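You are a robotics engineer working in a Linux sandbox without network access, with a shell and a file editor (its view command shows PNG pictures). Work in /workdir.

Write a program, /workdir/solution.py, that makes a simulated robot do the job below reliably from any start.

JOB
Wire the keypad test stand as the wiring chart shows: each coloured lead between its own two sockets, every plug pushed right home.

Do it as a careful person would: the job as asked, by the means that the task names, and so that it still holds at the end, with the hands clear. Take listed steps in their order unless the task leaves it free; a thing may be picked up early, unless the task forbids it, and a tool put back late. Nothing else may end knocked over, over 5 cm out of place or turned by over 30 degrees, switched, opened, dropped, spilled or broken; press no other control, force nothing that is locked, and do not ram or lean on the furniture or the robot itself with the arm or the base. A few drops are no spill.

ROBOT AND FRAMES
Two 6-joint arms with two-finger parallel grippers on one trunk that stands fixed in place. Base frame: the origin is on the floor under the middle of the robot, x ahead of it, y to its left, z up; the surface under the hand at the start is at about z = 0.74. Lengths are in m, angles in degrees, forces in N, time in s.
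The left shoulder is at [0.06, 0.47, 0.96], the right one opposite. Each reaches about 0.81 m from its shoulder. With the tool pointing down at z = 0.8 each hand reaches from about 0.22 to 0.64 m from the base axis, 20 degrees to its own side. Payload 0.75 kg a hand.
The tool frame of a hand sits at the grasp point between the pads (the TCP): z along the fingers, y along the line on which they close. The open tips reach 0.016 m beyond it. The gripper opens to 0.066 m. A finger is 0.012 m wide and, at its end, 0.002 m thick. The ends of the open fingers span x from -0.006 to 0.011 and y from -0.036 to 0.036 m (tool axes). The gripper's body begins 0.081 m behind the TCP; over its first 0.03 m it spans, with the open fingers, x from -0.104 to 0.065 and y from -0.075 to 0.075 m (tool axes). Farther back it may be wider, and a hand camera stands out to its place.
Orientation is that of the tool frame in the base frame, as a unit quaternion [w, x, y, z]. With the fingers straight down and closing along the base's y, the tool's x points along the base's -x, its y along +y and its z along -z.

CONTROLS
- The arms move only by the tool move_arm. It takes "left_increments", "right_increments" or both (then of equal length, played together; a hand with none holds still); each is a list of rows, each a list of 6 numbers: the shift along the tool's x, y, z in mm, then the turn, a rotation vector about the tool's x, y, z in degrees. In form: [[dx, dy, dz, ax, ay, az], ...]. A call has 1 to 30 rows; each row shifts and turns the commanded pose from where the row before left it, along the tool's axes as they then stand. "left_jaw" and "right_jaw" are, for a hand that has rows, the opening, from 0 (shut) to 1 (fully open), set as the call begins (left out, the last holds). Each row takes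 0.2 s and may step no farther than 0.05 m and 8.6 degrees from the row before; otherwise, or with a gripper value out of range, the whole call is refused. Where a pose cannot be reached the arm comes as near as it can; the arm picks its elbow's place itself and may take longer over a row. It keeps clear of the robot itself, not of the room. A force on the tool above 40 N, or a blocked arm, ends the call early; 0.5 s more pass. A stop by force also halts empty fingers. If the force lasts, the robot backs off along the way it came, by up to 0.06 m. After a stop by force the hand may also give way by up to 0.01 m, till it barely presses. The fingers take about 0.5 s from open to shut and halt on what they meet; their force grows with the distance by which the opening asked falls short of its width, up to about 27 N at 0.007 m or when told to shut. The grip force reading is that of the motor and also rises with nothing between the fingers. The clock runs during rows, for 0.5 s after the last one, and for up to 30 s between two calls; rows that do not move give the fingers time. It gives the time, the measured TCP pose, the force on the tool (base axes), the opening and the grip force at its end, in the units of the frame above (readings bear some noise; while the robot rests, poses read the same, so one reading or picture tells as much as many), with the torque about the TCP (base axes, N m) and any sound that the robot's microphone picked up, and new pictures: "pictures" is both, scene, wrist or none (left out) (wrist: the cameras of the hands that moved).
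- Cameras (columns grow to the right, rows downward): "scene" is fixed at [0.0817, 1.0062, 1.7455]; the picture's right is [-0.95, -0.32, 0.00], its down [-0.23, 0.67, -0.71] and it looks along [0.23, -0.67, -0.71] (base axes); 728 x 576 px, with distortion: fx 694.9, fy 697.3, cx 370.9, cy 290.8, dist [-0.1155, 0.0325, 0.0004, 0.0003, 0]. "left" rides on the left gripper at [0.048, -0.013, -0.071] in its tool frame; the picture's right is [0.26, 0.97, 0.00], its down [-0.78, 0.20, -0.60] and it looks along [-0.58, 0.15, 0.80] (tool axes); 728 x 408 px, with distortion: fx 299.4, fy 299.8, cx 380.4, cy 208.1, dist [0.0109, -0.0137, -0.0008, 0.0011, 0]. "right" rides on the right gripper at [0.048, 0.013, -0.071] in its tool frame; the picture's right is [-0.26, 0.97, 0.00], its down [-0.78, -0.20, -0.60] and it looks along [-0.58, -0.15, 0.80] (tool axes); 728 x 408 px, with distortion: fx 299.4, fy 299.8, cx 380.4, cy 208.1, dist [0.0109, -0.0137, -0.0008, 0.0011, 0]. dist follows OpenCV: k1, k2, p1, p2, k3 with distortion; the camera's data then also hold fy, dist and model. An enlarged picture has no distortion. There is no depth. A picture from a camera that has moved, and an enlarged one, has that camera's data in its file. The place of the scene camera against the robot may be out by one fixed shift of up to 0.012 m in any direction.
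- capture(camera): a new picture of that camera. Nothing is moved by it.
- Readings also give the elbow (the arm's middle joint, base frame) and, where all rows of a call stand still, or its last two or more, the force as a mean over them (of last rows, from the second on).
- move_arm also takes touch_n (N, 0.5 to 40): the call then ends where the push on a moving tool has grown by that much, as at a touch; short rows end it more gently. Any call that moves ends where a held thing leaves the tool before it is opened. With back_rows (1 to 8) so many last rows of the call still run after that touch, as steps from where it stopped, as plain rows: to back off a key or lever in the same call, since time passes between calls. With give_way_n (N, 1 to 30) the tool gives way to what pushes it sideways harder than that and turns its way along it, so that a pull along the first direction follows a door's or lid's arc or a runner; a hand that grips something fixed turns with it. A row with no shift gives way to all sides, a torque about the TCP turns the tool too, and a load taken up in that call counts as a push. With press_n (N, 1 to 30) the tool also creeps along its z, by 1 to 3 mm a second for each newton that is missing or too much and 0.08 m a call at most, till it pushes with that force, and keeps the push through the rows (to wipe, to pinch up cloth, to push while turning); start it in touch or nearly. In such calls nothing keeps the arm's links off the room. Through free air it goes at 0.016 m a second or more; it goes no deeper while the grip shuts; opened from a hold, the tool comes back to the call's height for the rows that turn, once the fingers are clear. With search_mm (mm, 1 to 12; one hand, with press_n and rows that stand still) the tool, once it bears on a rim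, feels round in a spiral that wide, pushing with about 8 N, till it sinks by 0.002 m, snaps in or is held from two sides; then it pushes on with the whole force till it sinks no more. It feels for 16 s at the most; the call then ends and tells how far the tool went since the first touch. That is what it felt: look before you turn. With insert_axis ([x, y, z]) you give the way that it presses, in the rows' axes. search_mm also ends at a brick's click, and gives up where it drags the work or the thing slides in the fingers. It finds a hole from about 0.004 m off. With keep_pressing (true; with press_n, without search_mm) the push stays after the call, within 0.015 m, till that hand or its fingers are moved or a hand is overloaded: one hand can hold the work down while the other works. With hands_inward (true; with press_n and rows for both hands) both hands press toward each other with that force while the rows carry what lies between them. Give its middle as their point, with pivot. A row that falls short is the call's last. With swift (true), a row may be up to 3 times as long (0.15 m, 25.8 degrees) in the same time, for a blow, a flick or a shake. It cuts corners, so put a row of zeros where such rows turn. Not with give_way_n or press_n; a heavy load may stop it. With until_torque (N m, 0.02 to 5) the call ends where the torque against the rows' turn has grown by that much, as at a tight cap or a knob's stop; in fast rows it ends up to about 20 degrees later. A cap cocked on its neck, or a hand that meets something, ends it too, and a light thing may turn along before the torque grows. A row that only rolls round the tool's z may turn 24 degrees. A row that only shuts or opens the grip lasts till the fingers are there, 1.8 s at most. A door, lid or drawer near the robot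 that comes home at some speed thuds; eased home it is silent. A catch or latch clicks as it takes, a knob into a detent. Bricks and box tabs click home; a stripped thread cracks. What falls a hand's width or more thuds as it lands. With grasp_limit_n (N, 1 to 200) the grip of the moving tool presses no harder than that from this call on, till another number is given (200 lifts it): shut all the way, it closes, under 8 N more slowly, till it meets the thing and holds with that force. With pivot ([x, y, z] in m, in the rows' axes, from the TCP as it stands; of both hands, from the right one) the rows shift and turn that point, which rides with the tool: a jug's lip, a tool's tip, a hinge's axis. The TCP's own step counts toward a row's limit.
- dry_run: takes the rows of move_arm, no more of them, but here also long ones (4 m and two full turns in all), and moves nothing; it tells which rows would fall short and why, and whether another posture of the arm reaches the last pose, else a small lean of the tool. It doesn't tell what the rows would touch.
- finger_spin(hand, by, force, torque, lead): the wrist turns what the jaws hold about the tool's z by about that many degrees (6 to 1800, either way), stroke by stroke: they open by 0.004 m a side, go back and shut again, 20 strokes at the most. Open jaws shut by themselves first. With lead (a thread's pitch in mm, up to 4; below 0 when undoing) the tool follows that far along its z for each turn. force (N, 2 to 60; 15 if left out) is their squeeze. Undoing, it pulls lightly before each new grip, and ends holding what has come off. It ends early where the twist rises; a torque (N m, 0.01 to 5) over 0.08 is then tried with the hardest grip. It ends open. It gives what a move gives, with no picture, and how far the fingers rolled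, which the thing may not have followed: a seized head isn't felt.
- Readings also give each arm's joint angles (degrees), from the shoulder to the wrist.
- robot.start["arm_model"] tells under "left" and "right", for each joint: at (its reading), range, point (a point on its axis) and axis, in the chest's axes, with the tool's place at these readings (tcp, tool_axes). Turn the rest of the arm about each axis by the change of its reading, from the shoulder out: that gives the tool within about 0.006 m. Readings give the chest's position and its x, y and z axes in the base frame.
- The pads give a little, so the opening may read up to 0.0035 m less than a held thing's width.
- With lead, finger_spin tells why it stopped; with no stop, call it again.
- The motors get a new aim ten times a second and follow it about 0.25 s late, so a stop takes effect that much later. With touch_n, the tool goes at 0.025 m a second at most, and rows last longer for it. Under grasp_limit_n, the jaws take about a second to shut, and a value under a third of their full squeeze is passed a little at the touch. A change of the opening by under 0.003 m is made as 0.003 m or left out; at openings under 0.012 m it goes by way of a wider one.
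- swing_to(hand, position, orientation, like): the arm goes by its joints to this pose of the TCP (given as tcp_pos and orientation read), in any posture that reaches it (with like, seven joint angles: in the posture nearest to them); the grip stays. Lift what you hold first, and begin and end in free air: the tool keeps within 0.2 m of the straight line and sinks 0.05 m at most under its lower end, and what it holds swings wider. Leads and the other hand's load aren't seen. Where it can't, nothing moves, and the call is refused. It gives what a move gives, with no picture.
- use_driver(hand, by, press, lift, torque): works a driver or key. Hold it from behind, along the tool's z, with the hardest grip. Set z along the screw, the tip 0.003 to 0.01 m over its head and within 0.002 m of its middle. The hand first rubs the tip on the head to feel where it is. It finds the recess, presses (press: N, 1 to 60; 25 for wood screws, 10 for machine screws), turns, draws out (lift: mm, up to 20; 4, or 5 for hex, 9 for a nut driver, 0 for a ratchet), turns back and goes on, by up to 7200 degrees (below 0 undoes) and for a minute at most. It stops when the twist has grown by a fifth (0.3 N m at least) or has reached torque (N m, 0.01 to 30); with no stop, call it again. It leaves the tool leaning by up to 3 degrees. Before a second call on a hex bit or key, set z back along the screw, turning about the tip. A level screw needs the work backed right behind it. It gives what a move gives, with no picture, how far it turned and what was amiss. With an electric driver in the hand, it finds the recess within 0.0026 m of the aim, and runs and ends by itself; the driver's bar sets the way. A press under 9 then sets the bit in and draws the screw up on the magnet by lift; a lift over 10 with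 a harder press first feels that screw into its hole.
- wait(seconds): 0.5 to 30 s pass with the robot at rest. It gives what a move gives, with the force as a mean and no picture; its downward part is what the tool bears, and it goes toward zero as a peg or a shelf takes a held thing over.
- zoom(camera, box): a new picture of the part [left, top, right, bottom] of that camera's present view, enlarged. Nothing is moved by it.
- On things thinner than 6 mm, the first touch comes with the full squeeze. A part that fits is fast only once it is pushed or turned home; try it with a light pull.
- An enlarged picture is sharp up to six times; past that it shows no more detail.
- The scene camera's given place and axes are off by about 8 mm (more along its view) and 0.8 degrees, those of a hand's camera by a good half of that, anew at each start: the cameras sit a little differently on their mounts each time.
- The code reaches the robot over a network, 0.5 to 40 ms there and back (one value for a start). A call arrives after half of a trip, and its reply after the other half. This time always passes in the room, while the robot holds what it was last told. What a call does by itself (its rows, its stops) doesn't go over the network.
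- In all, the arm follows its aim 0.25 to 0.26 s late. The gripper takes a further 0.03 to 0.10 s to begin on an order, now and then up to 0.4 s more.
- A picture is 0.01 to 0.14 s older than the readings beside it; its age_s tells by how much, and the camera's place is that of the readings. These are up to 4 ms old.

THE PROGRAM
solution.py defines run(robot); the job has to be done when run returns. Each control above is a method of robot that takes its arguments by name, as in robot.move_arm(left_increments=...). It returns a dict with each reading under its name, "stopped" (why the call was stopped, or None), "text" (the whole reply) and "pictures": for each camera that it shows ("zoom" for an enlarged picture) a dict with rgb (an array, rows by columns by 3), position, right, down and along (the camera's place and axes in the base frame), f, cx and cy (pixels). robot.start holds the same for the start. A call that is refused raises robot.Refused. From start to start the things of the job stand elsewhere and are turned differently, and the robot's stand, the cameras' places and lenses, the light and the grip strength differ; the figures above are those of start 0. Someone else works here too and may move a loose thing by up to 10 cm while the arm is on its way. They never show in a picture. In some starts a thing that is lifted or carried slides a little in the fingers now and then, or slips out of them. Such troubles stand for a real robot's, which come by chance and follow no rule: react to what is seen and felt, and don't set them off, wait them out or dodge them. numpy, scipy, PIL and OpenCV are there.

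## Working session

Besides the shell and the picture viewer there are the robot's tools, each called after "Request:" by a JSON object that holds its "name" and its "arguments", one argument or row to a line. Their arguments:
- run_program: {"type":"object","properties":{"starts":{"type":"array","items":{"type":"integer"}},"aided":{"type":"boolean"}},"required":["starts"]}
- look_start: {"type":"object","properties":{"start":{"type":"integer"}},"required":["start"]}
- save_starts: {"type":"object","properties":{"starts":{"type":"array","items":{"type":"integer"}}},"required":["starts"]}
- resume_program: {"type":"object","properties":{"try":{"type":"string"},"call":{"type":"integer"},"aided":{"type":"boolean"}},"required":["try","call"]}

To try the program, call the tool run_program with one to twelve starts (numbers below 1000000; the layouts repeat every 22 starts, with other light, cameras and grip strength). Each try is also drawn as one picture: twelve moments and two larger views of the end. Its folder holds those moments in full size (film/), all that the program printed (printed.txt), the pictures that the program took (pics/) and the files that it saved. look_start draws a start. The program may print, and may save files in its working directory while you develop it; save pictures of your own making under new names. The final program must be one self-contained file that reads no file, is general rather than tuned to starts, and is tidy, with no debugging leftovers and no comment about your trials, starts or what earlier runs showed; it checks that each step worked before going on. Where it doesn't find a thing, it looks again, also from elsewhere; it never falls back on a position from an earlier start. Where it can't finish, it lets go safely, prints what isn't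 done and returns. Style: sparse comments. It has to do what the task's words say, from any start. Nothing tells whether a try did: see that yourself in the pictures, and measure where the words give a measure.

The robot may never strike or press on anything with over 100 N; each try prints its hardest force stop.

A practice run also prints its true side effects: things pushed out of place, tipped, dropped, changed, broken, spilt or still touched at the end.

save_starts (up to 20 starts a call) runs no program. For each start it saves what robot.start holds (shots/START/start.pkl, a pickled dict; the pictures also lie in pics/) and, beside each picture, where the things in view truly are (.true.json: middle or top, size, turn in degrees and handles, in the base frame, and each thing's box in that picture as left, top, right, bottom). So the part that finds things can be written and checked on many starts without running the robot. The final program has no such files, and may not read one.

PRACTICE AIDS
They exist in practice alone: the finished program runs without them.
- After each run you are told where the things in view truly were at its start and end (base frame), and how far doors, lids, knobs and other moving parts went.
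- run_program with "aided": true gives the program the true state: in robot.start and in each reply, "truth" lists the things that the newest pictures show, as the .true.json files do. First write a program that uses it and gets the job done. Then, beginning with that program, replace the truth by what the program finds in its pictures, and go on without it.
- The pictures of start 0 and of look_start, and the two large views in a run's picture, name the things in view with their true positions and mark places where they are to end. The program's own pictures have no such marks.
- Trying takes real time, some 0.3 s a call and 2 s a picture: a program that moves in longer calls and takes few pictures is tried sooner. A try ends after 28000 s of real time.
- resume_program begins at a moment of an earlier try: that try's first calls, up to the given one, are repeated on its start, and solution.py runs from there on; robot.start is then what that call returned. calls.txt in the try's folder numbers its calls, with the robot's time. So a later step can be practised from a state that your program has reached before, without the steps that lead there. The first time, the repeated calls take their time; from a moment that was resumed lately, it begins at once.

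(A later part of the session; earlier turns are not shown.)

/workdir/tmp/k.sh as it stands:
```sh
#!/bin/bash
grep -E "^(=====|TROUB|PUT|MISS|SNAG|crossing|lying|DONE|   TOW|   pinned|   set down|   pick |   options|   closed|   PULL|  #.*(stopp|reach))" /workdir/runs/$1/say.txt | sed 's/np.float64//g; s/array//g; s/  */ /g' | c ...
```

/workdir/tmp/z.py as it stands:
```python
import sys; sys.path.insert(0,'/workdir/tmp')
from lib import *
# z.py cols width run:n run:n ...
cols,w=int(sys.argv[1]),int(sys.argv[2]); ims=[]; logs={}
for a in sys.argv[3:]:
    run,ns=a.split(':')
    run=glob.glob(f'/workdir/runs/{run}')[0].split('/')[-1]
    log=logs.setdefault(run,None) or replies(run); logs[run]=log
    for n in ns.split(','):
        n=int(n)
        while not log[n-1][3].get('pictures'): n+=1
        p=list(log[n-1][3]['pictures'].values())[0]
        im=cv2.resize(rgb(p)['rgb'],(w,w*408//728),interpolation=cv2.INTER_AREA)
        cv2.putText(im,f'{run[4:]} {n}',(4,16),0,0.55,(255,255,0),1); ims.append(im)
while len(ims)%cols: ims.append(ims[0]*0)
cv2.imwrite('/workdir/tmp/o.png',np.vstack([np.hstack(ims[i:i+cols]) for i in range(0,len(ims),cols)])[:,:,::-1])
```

Request:
{"name": "run_program", "arguments": {
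  "starts": [101,113,123,124,125,126,127,128,129,130,131,135]
}}

```text
start 101: the program ran to its end; ended at 474 s after 388 calls; force stops 0; side effects: none; picture: runs/043_start101/film.png
truly, at the start (base frame, m): black test lead middle [0.307, 0.394, 0.743]; black plug middle [0.372, 0.486, 0.746], turned -56.0 degrees; black plug middle [0.422, 0.411, 0.746], turned -56.0 degrees; red test lead middle [0.253, 0.283, 0.743]; red plug middle [0.344, 0.35, 0.746], turned -77.0 degrees; red plug middle [0.365, 0.263, 0.746], turned -77.0 degrees; green test lead middle [0.26, 0.093, 0.743]; green plug middle [0.358, 0.151, 0.746], turned -83.0 degrees; green plug middle [0.37, 0.062, 0.746], turned -83.0 degrees; yellow test lead middle [0.295, -0.034, 0.743]; yellow plug middle [0.397, 0.017, 0.746], turned -87.0 degrees; yellow plug middle [0.402, -0.073, 0.746], turned -87.0 degrees; blue test lead middle [0.295, -0.156, 0.743]; blue plug middle [0.407, -0.132, 0.746], turned -101.0 degrees; blue plug middle [0.39, -0.22, 0.746], turned -101.0 degrees; red test weight middle [0.28, 0.625, 0.748], turned -90.0 degrees
truly, at the end (base frame, m): black test lead middle [0.353, 0.236, 0.77]; black plug middle [0.44, 0.135, 0.776], turned -90.0 degrees; black plug middle [0.44, 0.325, 0.776], turned -90.0 degrees; red test lead middle [0.341, 0.291, 0.757]; red plug middle [0.44, 0.367, 0.776], turned -90.0 degrees; red plug middle [0.44, 0.219, 0.776], turned -90.0 degrees; green test lead middle [0.339, 0.221, 0.758]; green plug middle [0.44, 0.283, 0.776], turned -90.0 degrees; green plug middle [0.44, 0.177, 0.776], turned -90.0 degrees; yellow test lead middle [0.337, 0.022, 0.758]; yellow plug middle [0.44, 0.051, 0.776],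 turned -90.0 degrees; yellow plug middle [0.439, -0.013, 0.776], turned -89.0 degrees; blue test lead middle [0.356, 0.014, 0.769]; blue plug middle [0.44, -0.055, 0.776], turned -91.0 degrees; blue plug middle [0.44, 0.092, 0.776], turned -89.0 degrees; red test weight middle [0.28, 0.625, 0.748], turned -90.0 degrees

start 113: the program ran to its end; ended at 597 s after 434 calls; force stops 0; side effects: none; picture: runs/043_start113/film.png
truly, at the start (base frame, m): black test lead middle [0.275, 0.316, 0.741]; black plug middle [0.358, 0.394, 0.746], turned -70.0 degrees; black plug middle [0.389, 0.309, 0.747], turned -70.0 degrees; red test lead middle [0.391, 0.281, 0.743]; red plug middle [0.494, 0.329, 0.746], turned -88.0 degrees; red plug middle [0.497, 0.239, 0.746], turned -88.0 degrees; green test lead middle [0.38, 0.029, 0.743]; green plug middle [0.484, 0.075, 0.746], turned -89.0 degrees; green plug middle [0.485, -0.015, 0.746], turned -89.0 degrees; yellow test lead middle [0.285, 0.067, 0.742]; yellow plug middle [0.386, 0.121, 0.746], turned -85.0 degrees; yellow plug middle [0.393, 0.031, 0.747], turned -85.0 degrees; blue test lead middle [0.296, -0.133, 0.742]; blue plug middle [0.405, -0.103, 0.746], turned -98.0 degrees; blue plug middle [0.393, -0.192, 0.746], turned -98.0 degrees
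truly, at the end (base frame, m): black test lead middle [0.452, 0.237, 0.763]; black plug middle [0.54, 0.325, 0.776], turned -90.0 degrees; red test lead middle [0.442, 0.289, 0.757]; red plug middle [0.54, 0.367, 0.776], turned -90.0 degrees; red plug middle [0.54, 0.219, 0.776], turned -90.0 degrees; green test lead middle [0.452, 0.231, 0.763]; green plug middle [0.54, 0.283, 0.776], turned -89.0 degrees; yellow test lead middle [0.437, 0.021, 0.759]; yellow plug middle [0.54, 0.051, 0.776], turned -90.0 degrees; yellow plug middle [0.54, -0.013, 0.776], turned -90.0 degrees; blue test lead middle [0.479, 0.057, 0.774]; blue plug middle [0.54, -0.055, 0.776], turned -91.0 degrees; blue plug middle [0.54, 0.093, 0.776], turned -91.0 degrees; red test weight middle [0.38, 0.625, 0.748], turned -90.0 degrees; yellow test weight middle [0.38, 0.695, 0.754], turned -90.0 degrees; blue test weight middle [0.46, 0.66, 0.75], turned -90.0 degrees

start 123: the program ran to its end; ended at 414 s after 315 calls; force stops 0; side effects: none; picture: runs/043_start123/film.png
truly, at the start (base frame, m): black test lead middle [0.307, 0.394, 0.743]; black plug middle [0.372, 0.486, 0.746], turned -56.0 degrees; black plug middle [0.422, 0.411, 0.746], turned -56.0 degrees; red test lead middle [0.253, 0.283, 0.743]; red plug middle [0.344, 0.35, 0.746], turned -77.0 degrees; red plug middle [0.365, 0.263, 0.746], turned -77.0 degrees; green test lead middle [0.26, 0.093, 0.743]; green plug middle [0.358, 0.151, 0.746], turned -83.0 degrees; green plug middle [0.37, 0.062, 0.746], turned -83.0 degrees; yellow test lead middle [0.295, -0.034, 0.743]; yellow plug middle [0.397, 0.017, 0.746], turned -87.0 degrees; yellow plug middle [0.402, -0.073, 0.746],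 turned -87.0 degrees; blue test lead middle [0.295, -0.156, 0.743]; blue plug middle [0.407, -0.132, 0.746], turned -101.0 degrees; blue plug middle [0.39, -0.22, 0.746], turned -101.0 degrees; red test weight middle [0.28, 0.625, 0.748], turned -90.0 degrees
truly, at the end (base frame, m): black test lead middle [0.352, 0.238, 0.77]; black plug middle [0.44, 0.135, 0.775], turned -91.0 degrees; black plug middle [0.44, 0.325, 0.776], turned -89.0 degrees; red test lead middle [0.341, 0.291, 0.757]; red plug middle [0.44, 0.367, 0.776], turned -90.0 degrees; red plug middle [0.44, 0.219, 0.776], turned -90.0 degrees; green test lead middle [0.339, 0.223, 0.758]; green plug middle [0.44, 0.283, 0.776], turned -90.0 degrees; green plug middle [0.44, 0.177, 0.776], turned -90.0 degrees; yellow test lead middle [0.338, 0.028, 0.758]; yellow plug middle [0.44, 0.051, 0.776], turned -90.0 degrees; yellow plug middle [0.44, -0.013, 0.776], turned -90.0 degrees; blue test lead middle [0.356, 0.011, 0.763]; blue plug middle [0.44, -0.055, 0.776], turned -90.0 degrees; blue plug middle [0.44, 0.092, 0.776], turned -89.0 degrees; tissue box middle [0.61, -0.52, 1.067], turned -87.0 degrees

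start 124: the program ran to its end; ended at 353 s after 289 calls; force stops 0; side effects: none; picture: runs/043_start124/film.png
truly, at the start (base frame, m): black test lead middle [0.277, 0.367, 0.743]; black plug middle [0.386, 0.402, 0.746], turned -96.0 degrees; black plug middle [0.377, 0.312, 0.746], turned -96.0 degrees; red test lead middle [0.283, 0.133, 0.743]; red plug middle [0.371, 0.205, 0.746], turned -74.0 degrees; red plug middle [0.395, 0.118, 0.746], turned -74.0 degrees; green test lead middle [0.248, -0.009, 0.743]; green plug middle [0.337, 0.062, 0.746], turned -75.0 degrees; green plug middle [0.36, -0.024, 0.746], turned -75.0 degrees; yellow test lead middle [0.25, -0.113, 0.743]; yellow plug middle [0.361, -0.088, 0.746], turned -100.0 degrees; yellow plug middle [0.345, -0.177, 0.746], turned -100.0 degrees; blue test lead middle [0.253, -0.346, 0.743]; blue plug middle [0.307, -0.246, 0.746], turned -52.0 degrees; blue plug middle [0.363, -0.317, 0.746], turned -52.0 degrees; wiring chart middle [0.715, -0.086, 0.873], turned -96.0 degrees
truly, at the end (base frame, m): black test lead middle [0.353, 0.136, 0.769]; black plug middle [0.44, 0.035, 0.776], turned -90.0 degrees; black plug middle [0.44, 0.225, 0.776], turned -90.0 degrees; red test lead middle [0.341, 0.191, 0.758]; red plug middle [0.44, 0.267, 0.776], turned -90.0 degrees; red plug middle [0.44, 0.119, 0.776], turned -90.0 degrees; green test lead middle [0.339, 0.12, 0.758]; green plug middle [0.44, 0.183, 0.776], turned -90.0 degrees; green plug middle [0.44, 0.077, 0.776], turned -90.0 degrees; yellow test lead middle [0.337, -0.079, 0.758]; yellow plug middle [0.44, -0.049, 0.776], turned -90.0 degrees; yellow plug middle [0.44, -0.113, 0.776], turned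 -89.0 degrees; blue test lead middle [0.34, -0.08, 0.762]; blue plug middle [0.44, -0.007, 0.776], turned -90.0 degrees; blue plug middle [0.441, -0.155, 0.776], turned -90.0 degrees; red test weight middle [0.28, 0.525, 0.748], turned -90.0 degrees

start 125: the program ran to its end; ended at 489 s after 356 calls; force stops 0; side effects: none; picture: runs/043_start125/film.png
truly, at the start (base frame, m): black test lead middle [0.487, 0.468, 0.743]; black plug middle [0.575, 0.54, 0.746], turned -74.0 degrees; black plug middle [0.6, 0.453, 0.746], turned -74.0 degrees; red test lead middle [0.318, 0.201, 0.744]; red plug middle [0.432, 0.218, 0.746], turned -104.0 degrees; red plug middle [0.407, 0.131, 0.747], turned -104.0 degrees; green test lead middle [0.384, 0.132, 0.743]; green plug middle [0.492, 0.167, 0.746], turned -95.0 degrees; green plug middle [0.485, 0.078, 0.746], turned -95.0 degrees; yellow test lead middle [0.351, -0.03, 0.743]; yellow plug middle [0.452, 0.022, 0.746], turned -86.0 degrees; yellow plug middle [0.459, -0.068, 0.746], turned -86.0 degrees; blue test lead middle [0.361, -0.158, 0.743]; blue plug middle [0.472, -0.134, 0.746], turned -101.0 degrees; blue plug middle [0.455, -0.222, 0.746], turned -101.0 degrees; red test weight middle [0.38, 0.625, 0.748], turned -90.0 degrees
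truly, at the end (base frame, m): black test lead middle [0.452, 0.235, 0.766]; black plug middle [0.54, 0.135, 0.775], turned -91.0 degrees; black plug middle [0.54, 0.325, 0.776], turned -89.0 degrees; red test lead middle [0.441, 0.293, 0.758]; red plug middle [0.54, 0.367, 0.776], turned -90.0 degrees; red plug middle [0.54, 0.219, 0.776], turned -90.0 degrees; green test lead middle [0.439, 0.221, 0.757]; green plug middle [0.54, 0.283, 0.776], turned -90.0 degrees; green plug middle [0.54, 0.177, 0.776], turned -90.0 degrees; yellow test lead middle [0.437, 0.02, 0.758]; yellow plug middle [0.54, 0.051, 0.776], turned -90.0 degrees; yellow plug middle [0.54, -0.013, 0.776], turned -89.0 degrees; blue test lead middle [0.491, 0.058, 0.771]; blue plug middle [0.54, -0.055, 0.776], turned -91.0 degrees; blue plug middle [0.54, 0.093, 0.776], turned -90.0 degrees; red test weight middle [0.38, 0.625, 0.748], turned -90.0 degrees

start 126: the program ran to its end; ended at 402 s after 311 calls; force stops 0; side effects: none; picture: runs/043_start126/film.png
truly, at the start (base frame, m): black test lead middle [0.477, 0.465, 0.743]; black plug middle [0.591, 0.467, 0.746], turned -112.0 degrees; black plug middle [0.556, 0.384, 0.746], turned -112.0 degrees; red test lead middle [0.308, 0.274, 0.743]; red plug middle [0.415, 0.311, 0.746], turned -94.0 degrees; red plug middle [0.409, 0.222, 0.746], turned -94.0 degrees; green test lead middle [0.297, 0.068, 0.743]; green plug middle [0.404, 0.108, 0.746], turned -93.0 degrees; green plug middle [0.399, 0.018, 0.746], turned -93.0 degrees; yellow test lead middle [0.295, -0.067, 0.744]; yellow plug middle [0.406, -0.044, 0.746], turned -100.0 degrees; yellow plug middle [0.388, -0.132, 0.746], turned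 -101.0 degrees; blue test lead middle [0.273, -0.137, 0.743]; blue plug middle [0.376, -0.094, 0.746], turned -97.0 degrees; blue plug middle [0.377, -0.185, 0.746], turned -89.0 degrees; red test weight middle [0.33, 0.575, 0.748], turned -90.0 degrees
truly, at the end (base frame, m): black test lead middle [0.428, 0.159, 0.77]; black plug middle [0.49, 0.275, 0.776], turned -89.0 degrees; black plug middle [0.49, 0.085, 0.776], turned -91.0 degrees; red test lead middle [0.391, 0.243, 0.758]; red plug middle [0.49, 0.317, 0.776], turned -90.0 degrees; red plug middle [0.49, 0.169, 0.776], turned -90.0 degrees; green test lead middle [0.388, 0.182, 0.757]; green plug middle [0.49, 0.233, 0.776], turned -90.0 degrees; green plug middle [0.49, 0.127, 0.776], turned -90.0 degrees; yellow test lead middle [0.387, -0.032, 0.758]; yellow plug middle [0.49, 0.001, 0.776], turned -90.0 degrees; yellow plug middle [0.49, -0.063, 0.776], turned -90.0 degrees; blue test lead middle [0.39, -0.03, 0.763]; blue plug middle [0.49, 0.043, 0.776], turned -90.0 degrees; blue plug middle [0.491, -0.105, 0.776], turned -90.0 degrees; red test weight middle [0.33, 0.575, 0.748], turned -90.0 degrees

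start 127: the program ran to its end; ended at 382 s after 292 calls; force stops 0; side effects: none; picture: runs/043_start127/film.png
truly, at the start (base frame, m): black test lead middle [0.365, 0.378, 0.743]; black plug middle [0.441, 0.463, 0.746], turned -65.0 degrees; black plug middle [0.479, 0.382, 0.746], turned -65.0 degrees; red test lead middle [0.265, 0.188, 0.743]; red plug middle [0.339, 0.275, 0.746], turned -63.0 degrees; red plug middle [0.379, 0.195, 0.746], turned -63.0 degrees; green test lead middle [0.243, 0.035, 0.743]; green plug middle [0.333, 0.103, 0.746], turned -76.0 degrees; green plug middle [0.355, 0.016, 0.746], turned -76.0 degrees; yellow test lead middle [0.29, -0.004, 0.744]; yellow plug middle [0.387, 0.057, 0.746], turned -81.0 degrees; yellow plug middle [0.4, -0.032, 0.746], turned -81.0 degrees; blue test lead middle [0.293, -0.266, 0.743]; blue plug middle [0.389, -0.205, 0.746], turned -81.0 degrees; blue plug middle [0.403, -0.294, 0.746], turned -81.0 degrees; wiring chart middle [0.718, 0.085, 0.873], turned -84.0 degrees
truly, at the end (base frame, m): black test lead middle [0.354, 0.186, 0.768]; black plug middle [0.44, 0.085, 0.776], turned -90.0 degrees; black plug middle [0.44, 0.275, 0.776], turned -89.0 degrees; red test lead middle [0.341, 0.241, 0.756]; red plug middle [0.44, 0.317, 0.776], turned -90.0 degrees; red plug middle [0.44, 0.169, 0.776], turned -90.0 degrees; green test lead middle [0.339, 0.169, 0.758]; green plug middle [0.44, 0.233, 0.776], turned -90.0 degrees; green plug middle [0.44, 0.127, 0.776], turned -90.0 degrees; yellow test lead middle [0.337, -0.032, 0.758]; yellow plug middle [0.44, 0.001, 0.776], turned -90.0 degrees; yellow plug middle [0.44, -0.063, 0.776], turned -90.0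 degrees; blue test lead middle [0.34, -0.031, 0.762]; blue plug middle [0.44, 0.043, 0.776], turned -90.0 degrees; blue plug middle [0.44, -0.105, 0.776], turned -90.0 degrees; red test weight middle [0.28, 0.575, 0.748], turned -90.0 degrees

start 128: the program ran to its end; ended at 574 s after 423 calls; force stops 0; side effects: none; picture: runs/043_start128/film.png
truly, at the start (base frame, m): black test lead middle [0.254, 0.183, 0.743]; black plug middle [0.361, 0.219, 0.746], turned -95.0 degrees; black plug middle [0.355, 0.128, 0.747], turned -96.0 degrees; red test lead middle [0.342, 0.147, 0.743]; red plug middle [0.455, 0.155, 0.746], turned -109.0 degrees; red plug middle [0.425, 0.07, 0.746], turned -109.0 degrees; green test lead middle [0.304, 0.007, 0.743]; green plug middle [0.418, 0.002, 0.746], turned -116.0 degrees; green plug middle [0.379, -0.079, 0.746], turned -116.0 degrees; yellow test lead middle [0.341, -0.209, 0.743]; yellow plug middle [0.431, -0.14, 0.746], turned -77.0 degrees; yellow plug middle [0.453, -0.227, 0.746], turned -76.0 degrees; blue test lead middle [0.289, -0.231, 0.744]; blue plug middle [0.394, -0.193, 0.746], turned -91.0 degrees; blue plug middle [0.394, -0.272, 0.746], turned -89.0 degrees
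truly, at the end (base frame, m): black test lead middle [0.402, 0.096, 0.763]; black plug middle [0.49, 0.175, 0.776], turned -90.0 degrees; black plug middle [0.49, -0.015, 0.776], turned -89.0 degrees; red test lead middle [0.391, 0.14, 0.758]; red plug middle [0.49, 0.217, 0.776], turned -90.0 degrees; green test lead middle [0.387, 0.08, 0.763]; green plug middle [0.49, 0.027, 0.776], turned -90.0 degrees; yellow test lead middle [0.387, -0.129, 0.758]; yellow plug middle [0.49, -0.099, 0.776], turned -90.0 degrees; yellow plug middle [0.49, -0.163, 0.776], turned -90.0 degrees; blue test lead middle [0.391, -0.13, 0.757]; blue plug middle [0.49, -0.057, 0.776], turned -90.0 degrees; blue plug middle [0.49, -0.205, 0.776], turned -90.0 degrees; red test weight middle [0.33, 0.475, 0.748], turned -90.0 degrees; yellow test weight middle [0.33, 0.545, 0.754], turned -90.0 degrees; blue test weight middle [0.41, 0.51, 0.75], turned -90.0 degrees

start 129: the program ran to its end; ended at 418 s after 327 calls; force stops 0; side effects: none; picture: runs/043_start129/film.png
truly, at the start (base frame, m): black test lead middle [0.373, 0.409, 0.743]; black plug middle [0.464, 0.479, 0.746], turned -76.0 degrees; black plug middle [0.486, 0.391, 0.746], turned -76.0 degrees; red test lead middle [0.253, 0.266, 0.743]; red plug middle [0.366, 0.267, 0.746], turned -113.0 degrees; red plug middle [0.331, 0.184, 0.746], turned -113.0 degrees; green test lead middle [0.283, 0.025, 0.743]; green plug middle [0.351, 0.116, 0.746], turned -60.0 degrees; green plug middle [0.396, 0.037, 0.746], turned -60.0 degrees; yellow test lead middle [0.252, -0.138, 0.743]; yellow plug middle [0.31, -0.04, 0.746], turned -53.0 degrees; yellow plug middle [0.363, -0.112,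 0.746], turned -53.0 degrees; blue test lead middle [0.315, -0.324, 0.743]; blue plug middle [0.374, -0.227, 0.746], turned -55.0 degrees
truly, at the end (base frame, m): black test lead middle [0.353, 0.188, 0.77]; black plug middle [0.44, 0.085, 0.776], turned -90.0 degrees; black plug middle [0.44, 0.275, 0.776], turned -89.0 degrees; red test lead middle [0.341, 0.242, 0.758]; red plug middle [0.44, 0.317, 0.776], turned -90.0 degrees; red plug middle [0.44, 0.169, 0.776], turned -90.0 degrees; green test lead middle [0.339, 0.174, 0.758]; green plug middle [0.44, 0.233, 0.776], turned -90.0 degrees; green plug middle [0.44, 0.127, 0.776], turned -90.0 degrees; yellow test lead middle [0.337, -0.037, 0.759]; yellow plug middle [0.44, 0.001, 0.776], turned -90.0 degrees; yellow plug middle [0.44, -0.063, 0.776], turned -90.0 degrees; blue test lead middle [0.344, -0.03, 0.77]; blue plug middle [0.44, 0.043, 0.776], turned 91.0 degrees; blue plug middle [0.44, -0.105, 0.776], turned 90.0 degrees; red test weight middle [0.28, 0.575, 0.748], turned -90.0 degrees

start 130: the program ran to its end; ended at 461 s after 354 calls; force stops 0; side effects: none; picture: runs/043_start130/film.png
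truly, at the start (base frame, m): black test lead middle [0.307, 0.374, 0.743]; black plug middle [0.42, 0.39, 0.746], turned -105.0 degrees; black plug middle [0.396, 0.303, 0.746], turned -105.0 degrees; red test lead middle [0.264, 0.13, 0.743]; red plug middle [0.378, 0.135, 0.746], turned -111.0 degrees; red plug middle [0.346, 0.05, 0.747], turned -111.0 degrees; green test lead middle [0.343, 0.028, 0.743]; green plug middle [0.444, 0.081, 0.746], turned -86.0 degrees; green plug middle [0.45, -0.008, 0.746], turned -86.0 degrees; yellow test lead middle [0.327, -0.135, 0.743]; yellow plug middle [0.423, -0.083, 0.746], turned -80.0 degrees; yellow plug middle [0.439, -0.172, 0.746], turned -80.0 degrees; blue test lead middle [0.251, -0.219, 0.742]; blue plug middle [0.359, -0.182, 0.746], turned -95.0 degrees; blue plug middle [0.352, -0.272, 0.746], turned -95.0 degrees; red test weight middle [0.33, 0.525, 0.748], turned -90.0 degrees
truly, at the end (base frame, m): black test lead middle [0.407, 0.13, 0.777]; black plug middle [0.49, 0.035, 0.776], turned -90.0 degrees; black plug middle [0.49, 0.225, 0.776], turned -89.0 degrees; red test lead middle [0.391, 0.193, 0.758]; red plug middle [0.49, 0.267, 0.776], turned -90.0 degrees; red plug middle [0.49, 0.119, 0.776], turned -90.0 degrees; green test lead middle [0.389, 0.13, 0.757]; green plug middle [0.49, 0.183, 0.776], turned -90.0 degrees; green plug middle [0.49, 0.077, 0.776], turned -90.0 degrees; yellow test lead middle [0.387, -0.071, 0.761]; yellow plug middle [0.49, -0.049, 0.776], turned -90.0 degrees; yellow plug middle [0.49, -0.113, 0.775], turned -90.0 degrees; blue test lead middle [0.392, -0.087, 0.762]; blue plug middle [0.49, -0.007, 0.776], turned 90.0 degrees; blue plug middle [0.49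, -0.155, 0.776], turned -90.0 degrees; red test weight middle [0.33, 0.525, 0.748], turned -90.0 degrees

start 131: the program ran to its end; ended at 394 s after 317 calls; force stops 0; side effects: none; picture: runs/043_start131/film.png
truly, at the start (base frame, m): black test lead middle [0.303, 0.342, 0.743]; black plug middle [0.412, 0.375, 0.746], turned -96.0 degrees; black plug middle [0.402, 0.286, 0.746], turned -96.0 degrees; red test lead middle [0.351, 0.272, 0.744]; red plug middle [0.452, 0.322, 0.746], turned -87.0 degrees; red plug middle [0.458, 0.232, 0.746], turned -87.0 degrees; green test lead middle [0.345, 0.133, 0.743]; green plug middle [0.455, 0.161, 0.746], turned -99.0 degrees; green plug middle [0.441, 0.072, 0.746], turned -99.0 degrees; yellow test lead middle [0.263, -0.005, 0.743]; yellow plug middle [0.363, 0.049, 0.746], turned -85.0 degrees; yellow plug middle [0.372, -0.04, 0.746], turned -85.0 degrees; blue test lead middle [0.295, -0.197, 0.743]; blue plug middle [0.395, -0.143, 0.746], turned -85.0 degrees; blue plug middle [0.404, -0.232, 0.746], turned -85.0 degrees; red test weight middle [0.33, 0.625, 0.748], turned -90.0 degrees
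truly, at the end (base frame, m): black test lead middle [0.399, 0.243, 0.766]; black plug middle [0.49, 0.325, 0.776], turned -90.0 degrees; black plug middle [0.49, 0.135, 0.776], turned -91.0 degrees; red test lead middle [0.397, 0.279, 0.76]; red plug middle [0.49, 0.219, 0.776], turned -90.0 degrees; green test lead middle [0.39, 0.213, 0.763]; green plug middle [0.49, 0.283, 0.776], turned -89.0 degrees; green plug middle [0.49, 0.177, 0.776], turned -90.0 degrees; yellow test lead middle [0.387, 0.021, 0.759]; yellow plug middle [0.49, 0.051, 0.776], turned -90.0 degrees; yellow plug middle [0.49, -0.013, 0.776], turned -89.0 degrees; blue test lead middle [0.439, 0.057, 0.771]; blue plug middle [0.49, -0.055, 0.776], turned -91.0 degrees; blue plug middle [0.49, 0.093, 0.776], turned -91.0 degrees; red test weight middle [0.33, 0.625, 0.748], turned -90.0 degrees; blue test weight middle [0.41, 0.66, 0.75], turned -90.0 degrees

start 135: the program ran to its end; ended at 510 s after 371 calls; force stops 0; side effects: none; picture: runs/043_start135/film.png
truly, at the start (base frame, m): black test lead middle [0.275, 0.316, 0.741]; black plug middle [0.358, 0.394, 0.746], turned -70.0 degrees; black plug middle [0.389, 0.309, 0.747], turned -70.0 degrees; red test lead middle [0.391, 0.282, 0.743]; red plug middle [0.494, 0.33, 0.746], turned -88.0 degrees; red plug middle [0.497, 0.24, 0.746], turned -88.0 degrees; green test lead middle [0.38, 0.029, 0.743]; green plug middle [0.484, 0.076, 0.746], turned -89.0 degrees; green plug middle [0.485, -0.014, 0.746], turned -89.0 degrees; yellow test lead middle [0.285, 0.067, 0.742]; yellow plug middle [0.386, 0.121, 0.746], turned -85.0 degrees; yellow plug middle [0.393, 0.031, 0.747], turned -85.0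 degrees; blue test lead middle [0.296, -0.133, 0.742]; blue plug middle [0.405, -0.103, 0.746], turned -98.0 degrees; blue plug middle [0.393, -0.191, 0.746], turned -98.0 degrees; red test weight middle [0.38, 0.625, 0.748], turned -90.0 degrees
truly, at the end (base frame, m): black test lead middle [0.451, 0.234, 0.758]; black plug middle [0.54, 0.325, 0.776], turned -89.0 degrees; black plug middle [0.54, 0.135, 0.776], turned -90.0 degrees; red test lead middle [0.441, 0.294, 0.76]; red plug middle [0.54, 0.367, 0.776], turned -90.0 degrees; red plug middle [0.54, 0.219, 0.776], turned -90.0 degrees; green test lead middle [0.455, 0.237, 0.758]; green plug middle [0.54, 0.177, 0.776], turned -91.0 degrees; green plug middle [0.54, 0.283, 0.776], turned -90.0 degrees; yellow test lead middle [0.437, 0.021, 0.758]; yellow plug middle [0.54, 0.051, 0.776], turned -90.0 degrees; yellow plug middle [0.54, -0.013, 0.776], turned -90.0 degrees; blue test lead middle [0.495, 0.059, 0.77]; blue plug middle [0.54, -0.054, 0.776], turned -91.0 degrees; blue plug middle [0.54, 0.093, 0.777], turned -90.0 degrees
```

```bash
cd /workdir; python tmp/sum.py 043 | cut -c1-260; grep -h -B1 -A1 eased runs/043*/say.txt | grep -v "^--" | sed 's/  */ /g; s/.*creep//' | paste - - - | cut -c1-200 | shuf -n 22 --random-source=dev/vis.py; grep -c eased runs/043*/say.txt | cut -d: -f2 | tr '\n' ' '
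```

```text
043_start101 X blared:bla | red03/62 p21x5 | red0/108 TOW | red0/130 slide-14 MISS MISS MISS MISS p24x15 | gre24/283 p21x5 | gre4/327 p22x6 | bla15/374 TOW | bla15/391 MISS MISS p24x14 | bla5/498 b p24x8 | yel78/549 p21x5 | yel8/595 b p26x11 | blu69/666 b p21x

043_start113 X blared:red | X yelgre:gre | yel78/65 p24x8 | yel8/121 RESY slide14 p19x4 | gre24/166 TOW | gre24/182 TOW | gre24/202 SET | blu69/224 p21x5 | blu6/274 SET | blu6/292 PULL RESY p19x4 | gre24/337 slide-14 MISS p26x13 | gre2/432 p24x8 | bla15/493 sl

043_start123 red03/62 p19x4 | red0/104 slide-07 TOW | red0/126 p22x6 | gre24/172 p24x8 | gre4/228 p21x5 | bla15/272 TOW | bla15/288 p24x7 | bla5/337 p21x5 | yel78/384 p22x6 | yel8/436 p21x5 | blu69/483 p19x4 | blu6/531 MISS b p21x7 | che/605 | DONE [0, 1, 2, 3

043_start124 red03/62 p24x8 | red0/118 p19x4 | gre24/161 p19x4 | gre4/203 p19x4 | bla15/245 p28x12 | bla5/304 b p21x5 | yel78/352 b p22x6 | yel8/405 b p24x8 | blu69/456 b p24x9 | blu9/516 p21x5 | che/560 | DONE [0, 1, 2, 3, 4, 5, 6, 7, 8, 9] Coun 

043_start125 X redgre:gre | red03/62 p24x9 | red3/116 p24x8 | gre24/168 p21x5 | gre4/214 p19x4 | bla15/262 TOW | bla15/279 p21x5 | bla5/323 PUTBACK !!black is held back from its socket | bla5/364 TOW | bla5/381 REGRIP p21x19 | yel78/470 b p24x7 | yel8/523 b p2

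043_start126 X yelblu:blu | red03/62 p24x8 | red3/112 p22x6 | gre24/158 p21x5 | gre4/204 p21x5 | bla15/248 TOW | bla15/264 p21x5 | bla5/310 b p24x8 | yel78/368 MISS p21x8 | yel7/451 b p22x6 | blu69/500 b p24x7 | blu9/560 p21x5 | che/604 | DONE [0, 1, 2, 3, 4, 

043_start127 X yelgre:gre | red03/62 p21x5 | red0/106 p21x5 | yel78/152 p21x5 | yel7/197 b p24x8 | gre24/258 p21x5 | gre4/303 p22x6 | bla15/352 TOW | bla15/368 p21x5 | bla5/413 p22x6 | blu69/465 b p21x5 | blu9/515 p21x5 | che/561 | DONE [0, 1, 2, 3, 4, 5, 6, 7

043_start128 X blared:red | X yelblu:yel | blu69/66 p22x6 | blu6/113 slide35 b p21x5 | yel78/160 p21x5 | yel8/206 p22x6 | bla15/258 p21x5 | bla5/309 slide-28 b p21x5 | red03/358 TOW | red03/374 b p19x4 | red0/421 p19x4 | gre24/462 slide-21 PUTBACK !!another co

043_start129 red03/59 p21x5 | red0/103 MISS p24x11 | gre24/189 MISS p21x7 | gre4/259 p19x4 | bla15/301 TOW | bla15/317 p24x7 | bla5/366 p24x8 | yel78/423 b p24x7 | yel7/474 b p21x5 | blu69/519 TOW | blu69/535 slide28 b p21x5 | blu9/581 slide07 p22x6 | che/630 

043_start130 X yelblu:yel | gre24/63 p24x8 | gre4/114 b p22x6 | red03/161 slide21 b p24x8 | red0/214 TOW | red0/241 slide35 MISS p21x8 | bla15/320 MISS p21x8 | bla5/403 b p24x8 | blu69/456 TOW | blu69/478 slide-28 b p21x5 | blu9/525 MISS p21x7 | yel78/593 slid

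043_start131 X blared:bla |  PUSH | red03/63 p21x5 | red0/109 p22x6 | bla15/158 p28x13 | bla1/225 MISS p24x10 | gre24/302 p21x5 | gre4/349 p22x6 | yel78/395 p19x4 | yel8/444 p22x6 | blu69/498 b p22x6 | blu6/551 SET | blu6/568 p19x4 | che/610 | DONE [0, 1, 2, 3

043_start135 X blared:red | X yelgre:gre | yel78/65 p21x5 | yel8/109 slide14 b p21x5 | gre24/158 RESY slide07 MISS p22x8 | gre2/240 p19x4 | blu69/285 b p24x8 | blu6/338 SET | blu6/355 p24x8 | bla15/412 p24x8 | bla5/462 slide-28 PUTBACK !!black sits badly in fi

 3 mm [ 0.3 -1.3 1.6] F [-8. -0.5 14.2] open 0.0277	 eased [-3.3 0.2 7.8]	 closed 0.0116 33.2 [ 1.6825 -1.3733 1.1839] F [-0.5 0.7 0.2]
 3 mm [ 0.1 -0.5 1.9] F [-8.8 -3. 8.8] open 0.028	 eased [-2.1 -0.9 5.5]	 closed 0.0108 33.2 [-0.4682 1.6181 1.3388] F [-2.9 0.6 2.7]
 3 mm [-1. -0. 1.] F [-8.2 1.4 10.4] open 0.0276	 eased [-2.4 0.5 8.3]	 closed 0.0115 33.0 [-0.4971 0.3224 0.3745] F [0.2 0.4 0.2]
 3 mm [ 1.3 -0.4 2.4] F [-6.2 -3.7 11.8] open 0.028	 eased [0. 1. 2.5]	 closed 0.0115 33.1 [ 1.2016 -0.0652 1.8522] F [-0.4 -0.3 -0.1]
 3 mm [0.5 0.3 0.5] F [-5.8 -3.2 9.9] open 0.0281	 eased [-1.9 -2.7 1.3]	 closed 0.0115 33.8 [0.3745 0.7803 0.1598] F [-0.6 -0.4 -0.4]
 1 mm [ 0.5 -0.8 3. ] F [-6.8 1.7 10.8] open 0.0274	 eased [-1.5 0.6 5.2]	 closed 0.0119 32.9 [ 0.9869 -3.3468 3.158 ] F [-0.3 -0.2 2.8]
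 3 mm [-1.1 -0.6 0.7] F [-7.1 -0.2 8.3] open 0.0285	 eased [-3.6 0.8 4.4]	 closed 0.011 29.5 [-0.9159 0.4931 0.0576] F [-0.2 1.8 1.5]
 3 mm [ 0.9 -0.6 3.5] F [-7.3 -2.2 16.4] open 0.0281	 eased [1.1 0.3 0.6]	 closed 0.0114 32.8 [1.0188 0.6035 3.0845] F [0.1 0.3 0.4]
 1 mm [ 0.6 -0.8 2.4] F [-7.3 1.9 10.4] open 0.0283	 eased [-3.1 -0.8 7.1]	 closed 0.0118 30.2 [ 1.8417 -4.4652 3.4985] F [-3.2 -1.3 8. ]
 3 mm [-2.2 0.5 0.6] F [-2.8 0.9 10. ] open 0.0272	 eased [-0.9 -2.5 1.5]	 closed 0.0108 32.7 [-1.8423 1.7086 0.2954] F [0.9 1.5 1.7]
 3 mm [-2.2 -0.3 0.6] F [-7. -2.7 10.4] open 0.0278	 eased [ 1. -0.9 2.5]	 closed 0.0114 33.0 [-3.2297 -1.1545 -0.0902] F [-0.3 -0.2 1.7]
 4 mm [1. 0.1 1.5] F [-2.6 -0.9 8.1] open 0.0277	 eased [-2.6 -0.4 6.2]	 closed 0.011 33.1 [2.3473 0.0007 0.8096] F [ 0.1 -0.5 0. ]
 3 mm [-0.4 -0.2 2.3] F [-6.2 2.1 8.9] open 0.0277	 eased [-0.1 -0.7 0.6]	 closed 0.0116 32.3 [-0.5188 -0.251 1.9019] F [-0.5 -0.1 0.5]
 3 mm [ 1.4 -0.4 1.6] F [-6.8 0.2 8.8] open 0.0278	 eased [-2. -0.3 5.4]	 closed 0.0115 33.5 [3.4426 0.0285 1.7323] F [ 1.3 -1.2 -0.2]
 4 mm [ 1.7 -0.8 2.4] F [-5.8 0.9 12.3] open 0.028	 eased [-3.5 -1.3 6.9]	 closed 0.0112 33.2 [ 1.7975 -0.4674 1.7843] F [-0.9 0.1 2.9]
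 4 mm [ 2.4 -2.8 6.1] F [-4.4 1.9 8.1] open 0.0211	 eased [-0.4 -0.1 4.5]	 closed 0.0106 33.1 [ 2.9906 -3.7601 5.6339] F [-1. -0.1 1.6]
 3 mm [ 1.8 -0.8 2.2] F [-6.7 -0.7 10.8] open 0.028	 eased [-2.6 0.5 7.8]	 closed 0.0112 33.2 [ 2.7917 -1.0792 1.9999] F [ 0. 0.5 -0.7]
 3 mm [ 0.5 -0.7 2.6] F [-4.8 1.7 8.3] open 0.0179	 eased [ 0.7 -0.6 0.3]	 closed 0.0019 32.7 [ 2.5876 -1.8632 2.1152] F [ 0.9 -0.5 0.5]
 4 mm [-2.7 2. 0.7] F [-6.4 5.9 8.3] open 0.0276	 eased [-0.6 -0.1 1.3]	 closed 0.0116 33.4 [-2.9637 3.1914 0.0875] F [-0.8 0.9 1.3]
 3 mm [0.7 0. 2.8] F [-5.6 4.9 12.6] open 0.0277	 eased [-1.6 0.7 6.3]	 closed 0.0109 33.3 [ 0.9715 -1.0831 2.602 ] F [ 1. -0.8 -0.4]
 4 mm [ 2.3 -2.1 1.2] F [-6.7 1.9 10.3] open 0.0185	 eased [-1.4 0.6 0.8]	 closed 0.0028 33.3 [ 3.546 -3.9968 1.2715] F [-0.8 0. -0.4]
 1 mm [ 0.1 -0.4 2.6] F [-4.8 -7.1 11.6] open 0.0209	 eased [-2.7 -2. 7.5]	 closed 0.0113 33.0 [0.5531 0.5577 2.1928] F [ 0.6 -0.3 0. ]
5 2 3 4 1 0 1 1 2 2 4 3 
```

```bash
cd /workdir; for s in 101 128 113; do echo "#### $s"; bash tmp/k.sh 043_start$s 130 | grep -v -E "^ (options|closed|pick|pinned)|blocked"; done;  grep -h seated runs/043_start101/say.txt | cut -c1-130 | tail -12
```

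```text
#### 101
crossing black red lower black call 27
lying {'black': [(1.24, [-61.0, 346.0], 35), (1.24, [-18.0, 271.0], 30)], 'red': [(1.25, [-80.0, 123.0], 10), (1.22, [-102.0, 213.
===== red [0, 3] call 27
===== red [0] call 49
 TOW [-0.1 0.219 0.006] cover 0 38 call 53 ((1.7), 'left', ([-0.145, 0.192, 0.002]), 34, 8, ([-0.181, 0.157, 0.017]), ([-0.14 , 0.
===== red [0] call 62
MISS
MISS
MISS
MISS
===== green [2, 4] call 134
===== green [4] call 155
===== black [1, 5] call 178
 TOW [-0.022 0.283 0.006] cover 0 33 call 180 ((2.13), 'left', ([-0.075, 0.248, 0.002]), 31, 20, ([-0.126, 0.234, 0.018]), ([-0.06
===== black [1, 5] call 189
MISS
MISS
===== black [5] call 240
===== yellow [7, 8] call 265
===== yellow [8] call 287
===== blue [6, 9] call 322
===== blue [6] call 344
===== check call 366
DONE [0, 1, 2, 3, 4, 5, 6, 7, 8, 9] Counter({'red': 0, 'black': 0})
#### 128
crossing black red lower red call 27
crossing yellow blue lower yellow call 29
lying {'black': [(1.23, [-133.0, 143.0], -5), (1.22, [-128.0, 232.0], -5)], 'red': [(1.25, [-69.0, 87.0], -20), (1.25, [-35.0, 164
===== blue [6, 9] call 29
===== blue [6] call 52
===== yellow [7, 8] call 75
===== yellow [8] call 97
===== black [1, 5] call 122
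===== black [5] call 147
===== red [0, 3] call 171
 TOW [-0.035 0.164 0.006] cover 0.0481 35 call 173 ((1.52), 'left', ([-0.104, 0.189, 0.002]), -20, 8, ([-0.213, 0.189, 0.017]), ([
===== red [0, 3] call 181
===== red [0] call 203
===== green [2, 4] call 223
PUT BACK
TROUBLE another cord hangs on the green plug 
===== green [2, 4] call 244
 TOW [-0.072 0.008 0.006] cover 0 36 call 247 ((1.21), 'left', ([-0.118, 0.034, 0.002]), -30, 20, ([-0.198, 0.013, 0.018]), ([-0.1
===== green [2, 4] call 255
===== green [4] call 281
===== check call 307
DONE [0, 1, 2, 3, 4, 5, 6, 7, 8, 9] Counter({'green': 1, 'red': 0})
#### 113
crossing black red lower red call 27
crossing yellow green lower green call 28
lying {'black': [(1.2, [-149.0, 180.0], 20), (1.01, [-180.0, 264.0], 20)], 'red': [(1.25, [-45.0, 195.0], 0), (1.25, [-43.0, 105.0
===== yellow [7, 8] call 28
===== yellow [8] call 55
===== green [2, 4] call 77
 TOW [-0.022 -0.167 0.006] cover 0 32 call 79 ((2.42), 'right', ([-0.075, -0.17 , 0.002]), 5, 20, ([-0.126, -0.184, 0.018]), ([-0.
===== green [2, 4] call 87
 TOW [-0.058 -0.05 0.006] cover 0.1331 33 call 90 ((4.99), 'right', ([-0.217, -0.114, 0.002]), 42, 8, ([-0.217, -0.334, 0.017]), (
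===== green [2, 4] call 98
 set down [-0.16 -0.155 0.0065] 0.2602540914852982
===== blue [6, 9] call 110
===== blue [6] call 134
 set down [-0.16 -0.1056 0.0065] 1.1361478752540999
===== blue [6] call 145
===== green [2, 4] call 166
MISS
===== green [2] call 212
===== black [1, 5] call 241
===== black [1] call 270
===== red [0, 3] call 290
===== red [0] call 312
PUT BACK
===== red [0] call 335
 TOW [-0.038 0.206 0.006] cover 0 38 call 337 ((1.61), 'left', ([-0.118, 0.185, 0.002]), 11, 8, ([-0.198, 0.185, 0.017]), ([-0.116
===== red [0] call 345
===== check call 370
DONE [0, 1, 2, 3, 4, 5, 6, 7, 8, 9] Counter({'green': 1, 'blue': 1, 'red': 1})
   seated 9 blue right 15 177 0.95 [ 0.7 -0.6 -0.9] [ 1.    -0.011  0.004] gap 0.2 0.50 call 368
   seated 8 yellow right 20 160 0.91 [-0.2 -0.8 -0.2] [1.    0.009 0.005] gap 0.6 0.50 call 370
   seated 7 yellow left 15 178 0.95 [-1.4 -0.3  1.7] [ 1.     0.004 -0.008] gap -0.2 0.50 call 373
   seated 6 blue left 15 147 0.79 [ 0.7  0.3 -0.6] [0.999 0.03  0.043] gap -0.6 0.49 call 375
   seated 5 black left 15 133 0.70 [-0.6 -0.3  4.1] [0.991 0.001 0.132] gap -2.8 0.46 call 377
   seated 4 green left 15 137 0.72 [-0.3 -0.3  0.1] [1.    0.003 0.005] gap -0.4 0.50 call 379
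   seated 3 red left 15 168 0.90 [-0.5 -0.   0.5] [1.    0.001 0.011] gap 0.0 0.50 call 381
   seated 2 green left 15 131 0.93 [-1.7 -0.6  1.1] [ 1.     0.011 -0.025] gap 0.2 0.50 call 383
   seated 1 black left 15 104 0.68 [-0.4 -1.  -0.8] [1.    0.008 0.019] gap 0.2 0.50 call 385
   seated 0 red left 10 150 0.96 [-1.7 -1.7  1.5] [ 1.     0.011 -0.01 ] gap 0.0 0.50 call 387
```

```bash
cd /workdir; awk '/===== yellow \[8\] call 287/,/===== blue \[6, 9\]/' runs/043_start101/say.txt | sed 's/  */ /g' | cut -c1-130 | tail -42; cat runs/039*/say.txt runs/043*/say.txt | grep seated | grep -v black | awk '{for(i=1;i<=NF;i++) if($i=="gap") print $(i+1)}' | sort -n | uniq -c | tr '\n' ';'; python tmp/z.py 2 728 043_start101:370,368
```

```text
 tip [-2.5 2. 1.8] [0. 0.5] F [-0.5 -1.3 1.2] []
right t 371.0 creep 2 mm [-0.3 -1.4 -1.6] F [-0.1 -1.6 1.3] open 0.0106
 tip [-1.5 -1.4 -1.6] [0. 0.3] F [-0.1 -1.6 1.3] []
right t 372.3 creep 4 mm [-1.4 0.4 -0. ] F [-3.7 -4.2 0.4] open 0.0106
 tip [ 2.1 0.2 -0.1] [-0.3 0.2] F [-3.7 -4.2 0.4] []
 push 5 0 0 t 373.0 [ 0. -2.]
 tip [ 4. 0.5 -0.5] [-0. 0.4] F [-4.3 2.7 5.8] []
 push 10 0 0 t 373.7 [2.3078 1.5366]
 tip [ 4.5 0.3 -0.4] [-0.1 0.5] F [-11.3 -0.4 -3.2] []
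 push 15 0 0 t 374.5 [2.5502 0.0957]
 tip [7. 0.2 0.1] [-0.1 0.8] F [-11.5 1.4 -5.8] []
 push 19 0 -2 t 375.2 [ 4.0381 -3.0535]
 tip [ 8.9 0.5 -0.4] [0.2 0.8] F [-20.6 -1.5 3.6] []
 push 21 0 -4 t 375.9 [ 3.8944 -2.1581]
 tip [ 9.3 0.5 -0.6] [0.2 0.7] F [-20.5 -1.9 4.8] []
 #311 move_arm ['stopped in row 1 (right hand): the arm was blocked; the commanded pose is now the measured one']
 #312 move_arm ['stopped in row 3 (right hand): the arm was blocked; the commanded pose is now the measured one']
 push 22 0 2 t 378.6 [ 3.2167 -1.2776]
 tip [9.5 0.2 0. ] [0.3 0.9] F [ 0. -1.1 0.3] []
 #313 move_arm ['stopped in row 3 (right hand): the arm was blocked; the commanded pose is now the measured one']
 #314 move_arm ['stopped in row 3 (right hand): the arm was blocked; the commanded pose is now the measured one']
 push 24 0 -6 t 381.6 [ 3.2167 -1.2776]
 tip [ 9.7 0.5 -0.2] [0.8 1.2] F [-0.4 -1.2 0.6] []
 #315 move_arm ['stopped in row 3 (right hand): the arm was blocked; the commanded pose is now the measured one']
 #316 move_arm ['stopped in row 3 (right hand): the arm was blocked; the commanded pose is now the measured one']
 push 24 -4 0 t 384.5 [ 3.2167 -1.2776]
 tip [9.8 0.4 0.3] [1.3 1.1] F [ 0.1 -1. 0. ] []
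 push 24 4 -2 t 385.4 [ 3.2167 -1.2776]
 tip [10.2 0.6 -0.6] [0.3 1.4] F [-22.3 1. 2. ] []
 #318 move_arm ['stopped in row 1 (right hand): the arm was blocked; the commanded pose is now the measured one']
 #319 move_arm ['heard: snap', 'stopped in row 3 (right hand): the arm was blocked; the commanded pose is now the measured one']
 push 26 0 -7 t 387.7 [ 6.7812 -1.5067]
 tip [12.7 0.3 -0. ] [0.7 1.4] F [-0.5 -0.3 0.5] snap []
 #320 move_arm ['stopped in row 3 (right hand): the arm was blocked; the commanded pose is now the measured one']
 push 26 0 4 t 389.3 [ 6.7812 -1.5067]
 tip [12.9 0.4 0.1] [1.2 1.5] F [ 0.9 -0.6 -0.1] snap []
 tip [12.9 0.3 0.1] [1. 1.4] F [ 1.4 -0.3 -2.3] snap []
 rest [0.0129 0.0003 0.0001]
right t 392.1 move 7 q [ 58. 45. 64. -20. 61. 62.] mm [ 0.1 -2.1 -5.2] F [ 0.4 0. -1.7] open 0.0239
refit [0.4538 0.1374 0.7342 0.279 ] [[-0.82, 0.14, 0.97, 2.42, -0.92, -0.28], [0.6, 0.74, 0.56, -1.15, -1.43, 3.48]] last [-1.1 -1

===== blue [6, 9] call 322
      1 -0.8;     18 -0.6;     58 -0.4;     54 -0.2;     46 0.0;     13 0.2;      1 0.4;      1 0.6;
```

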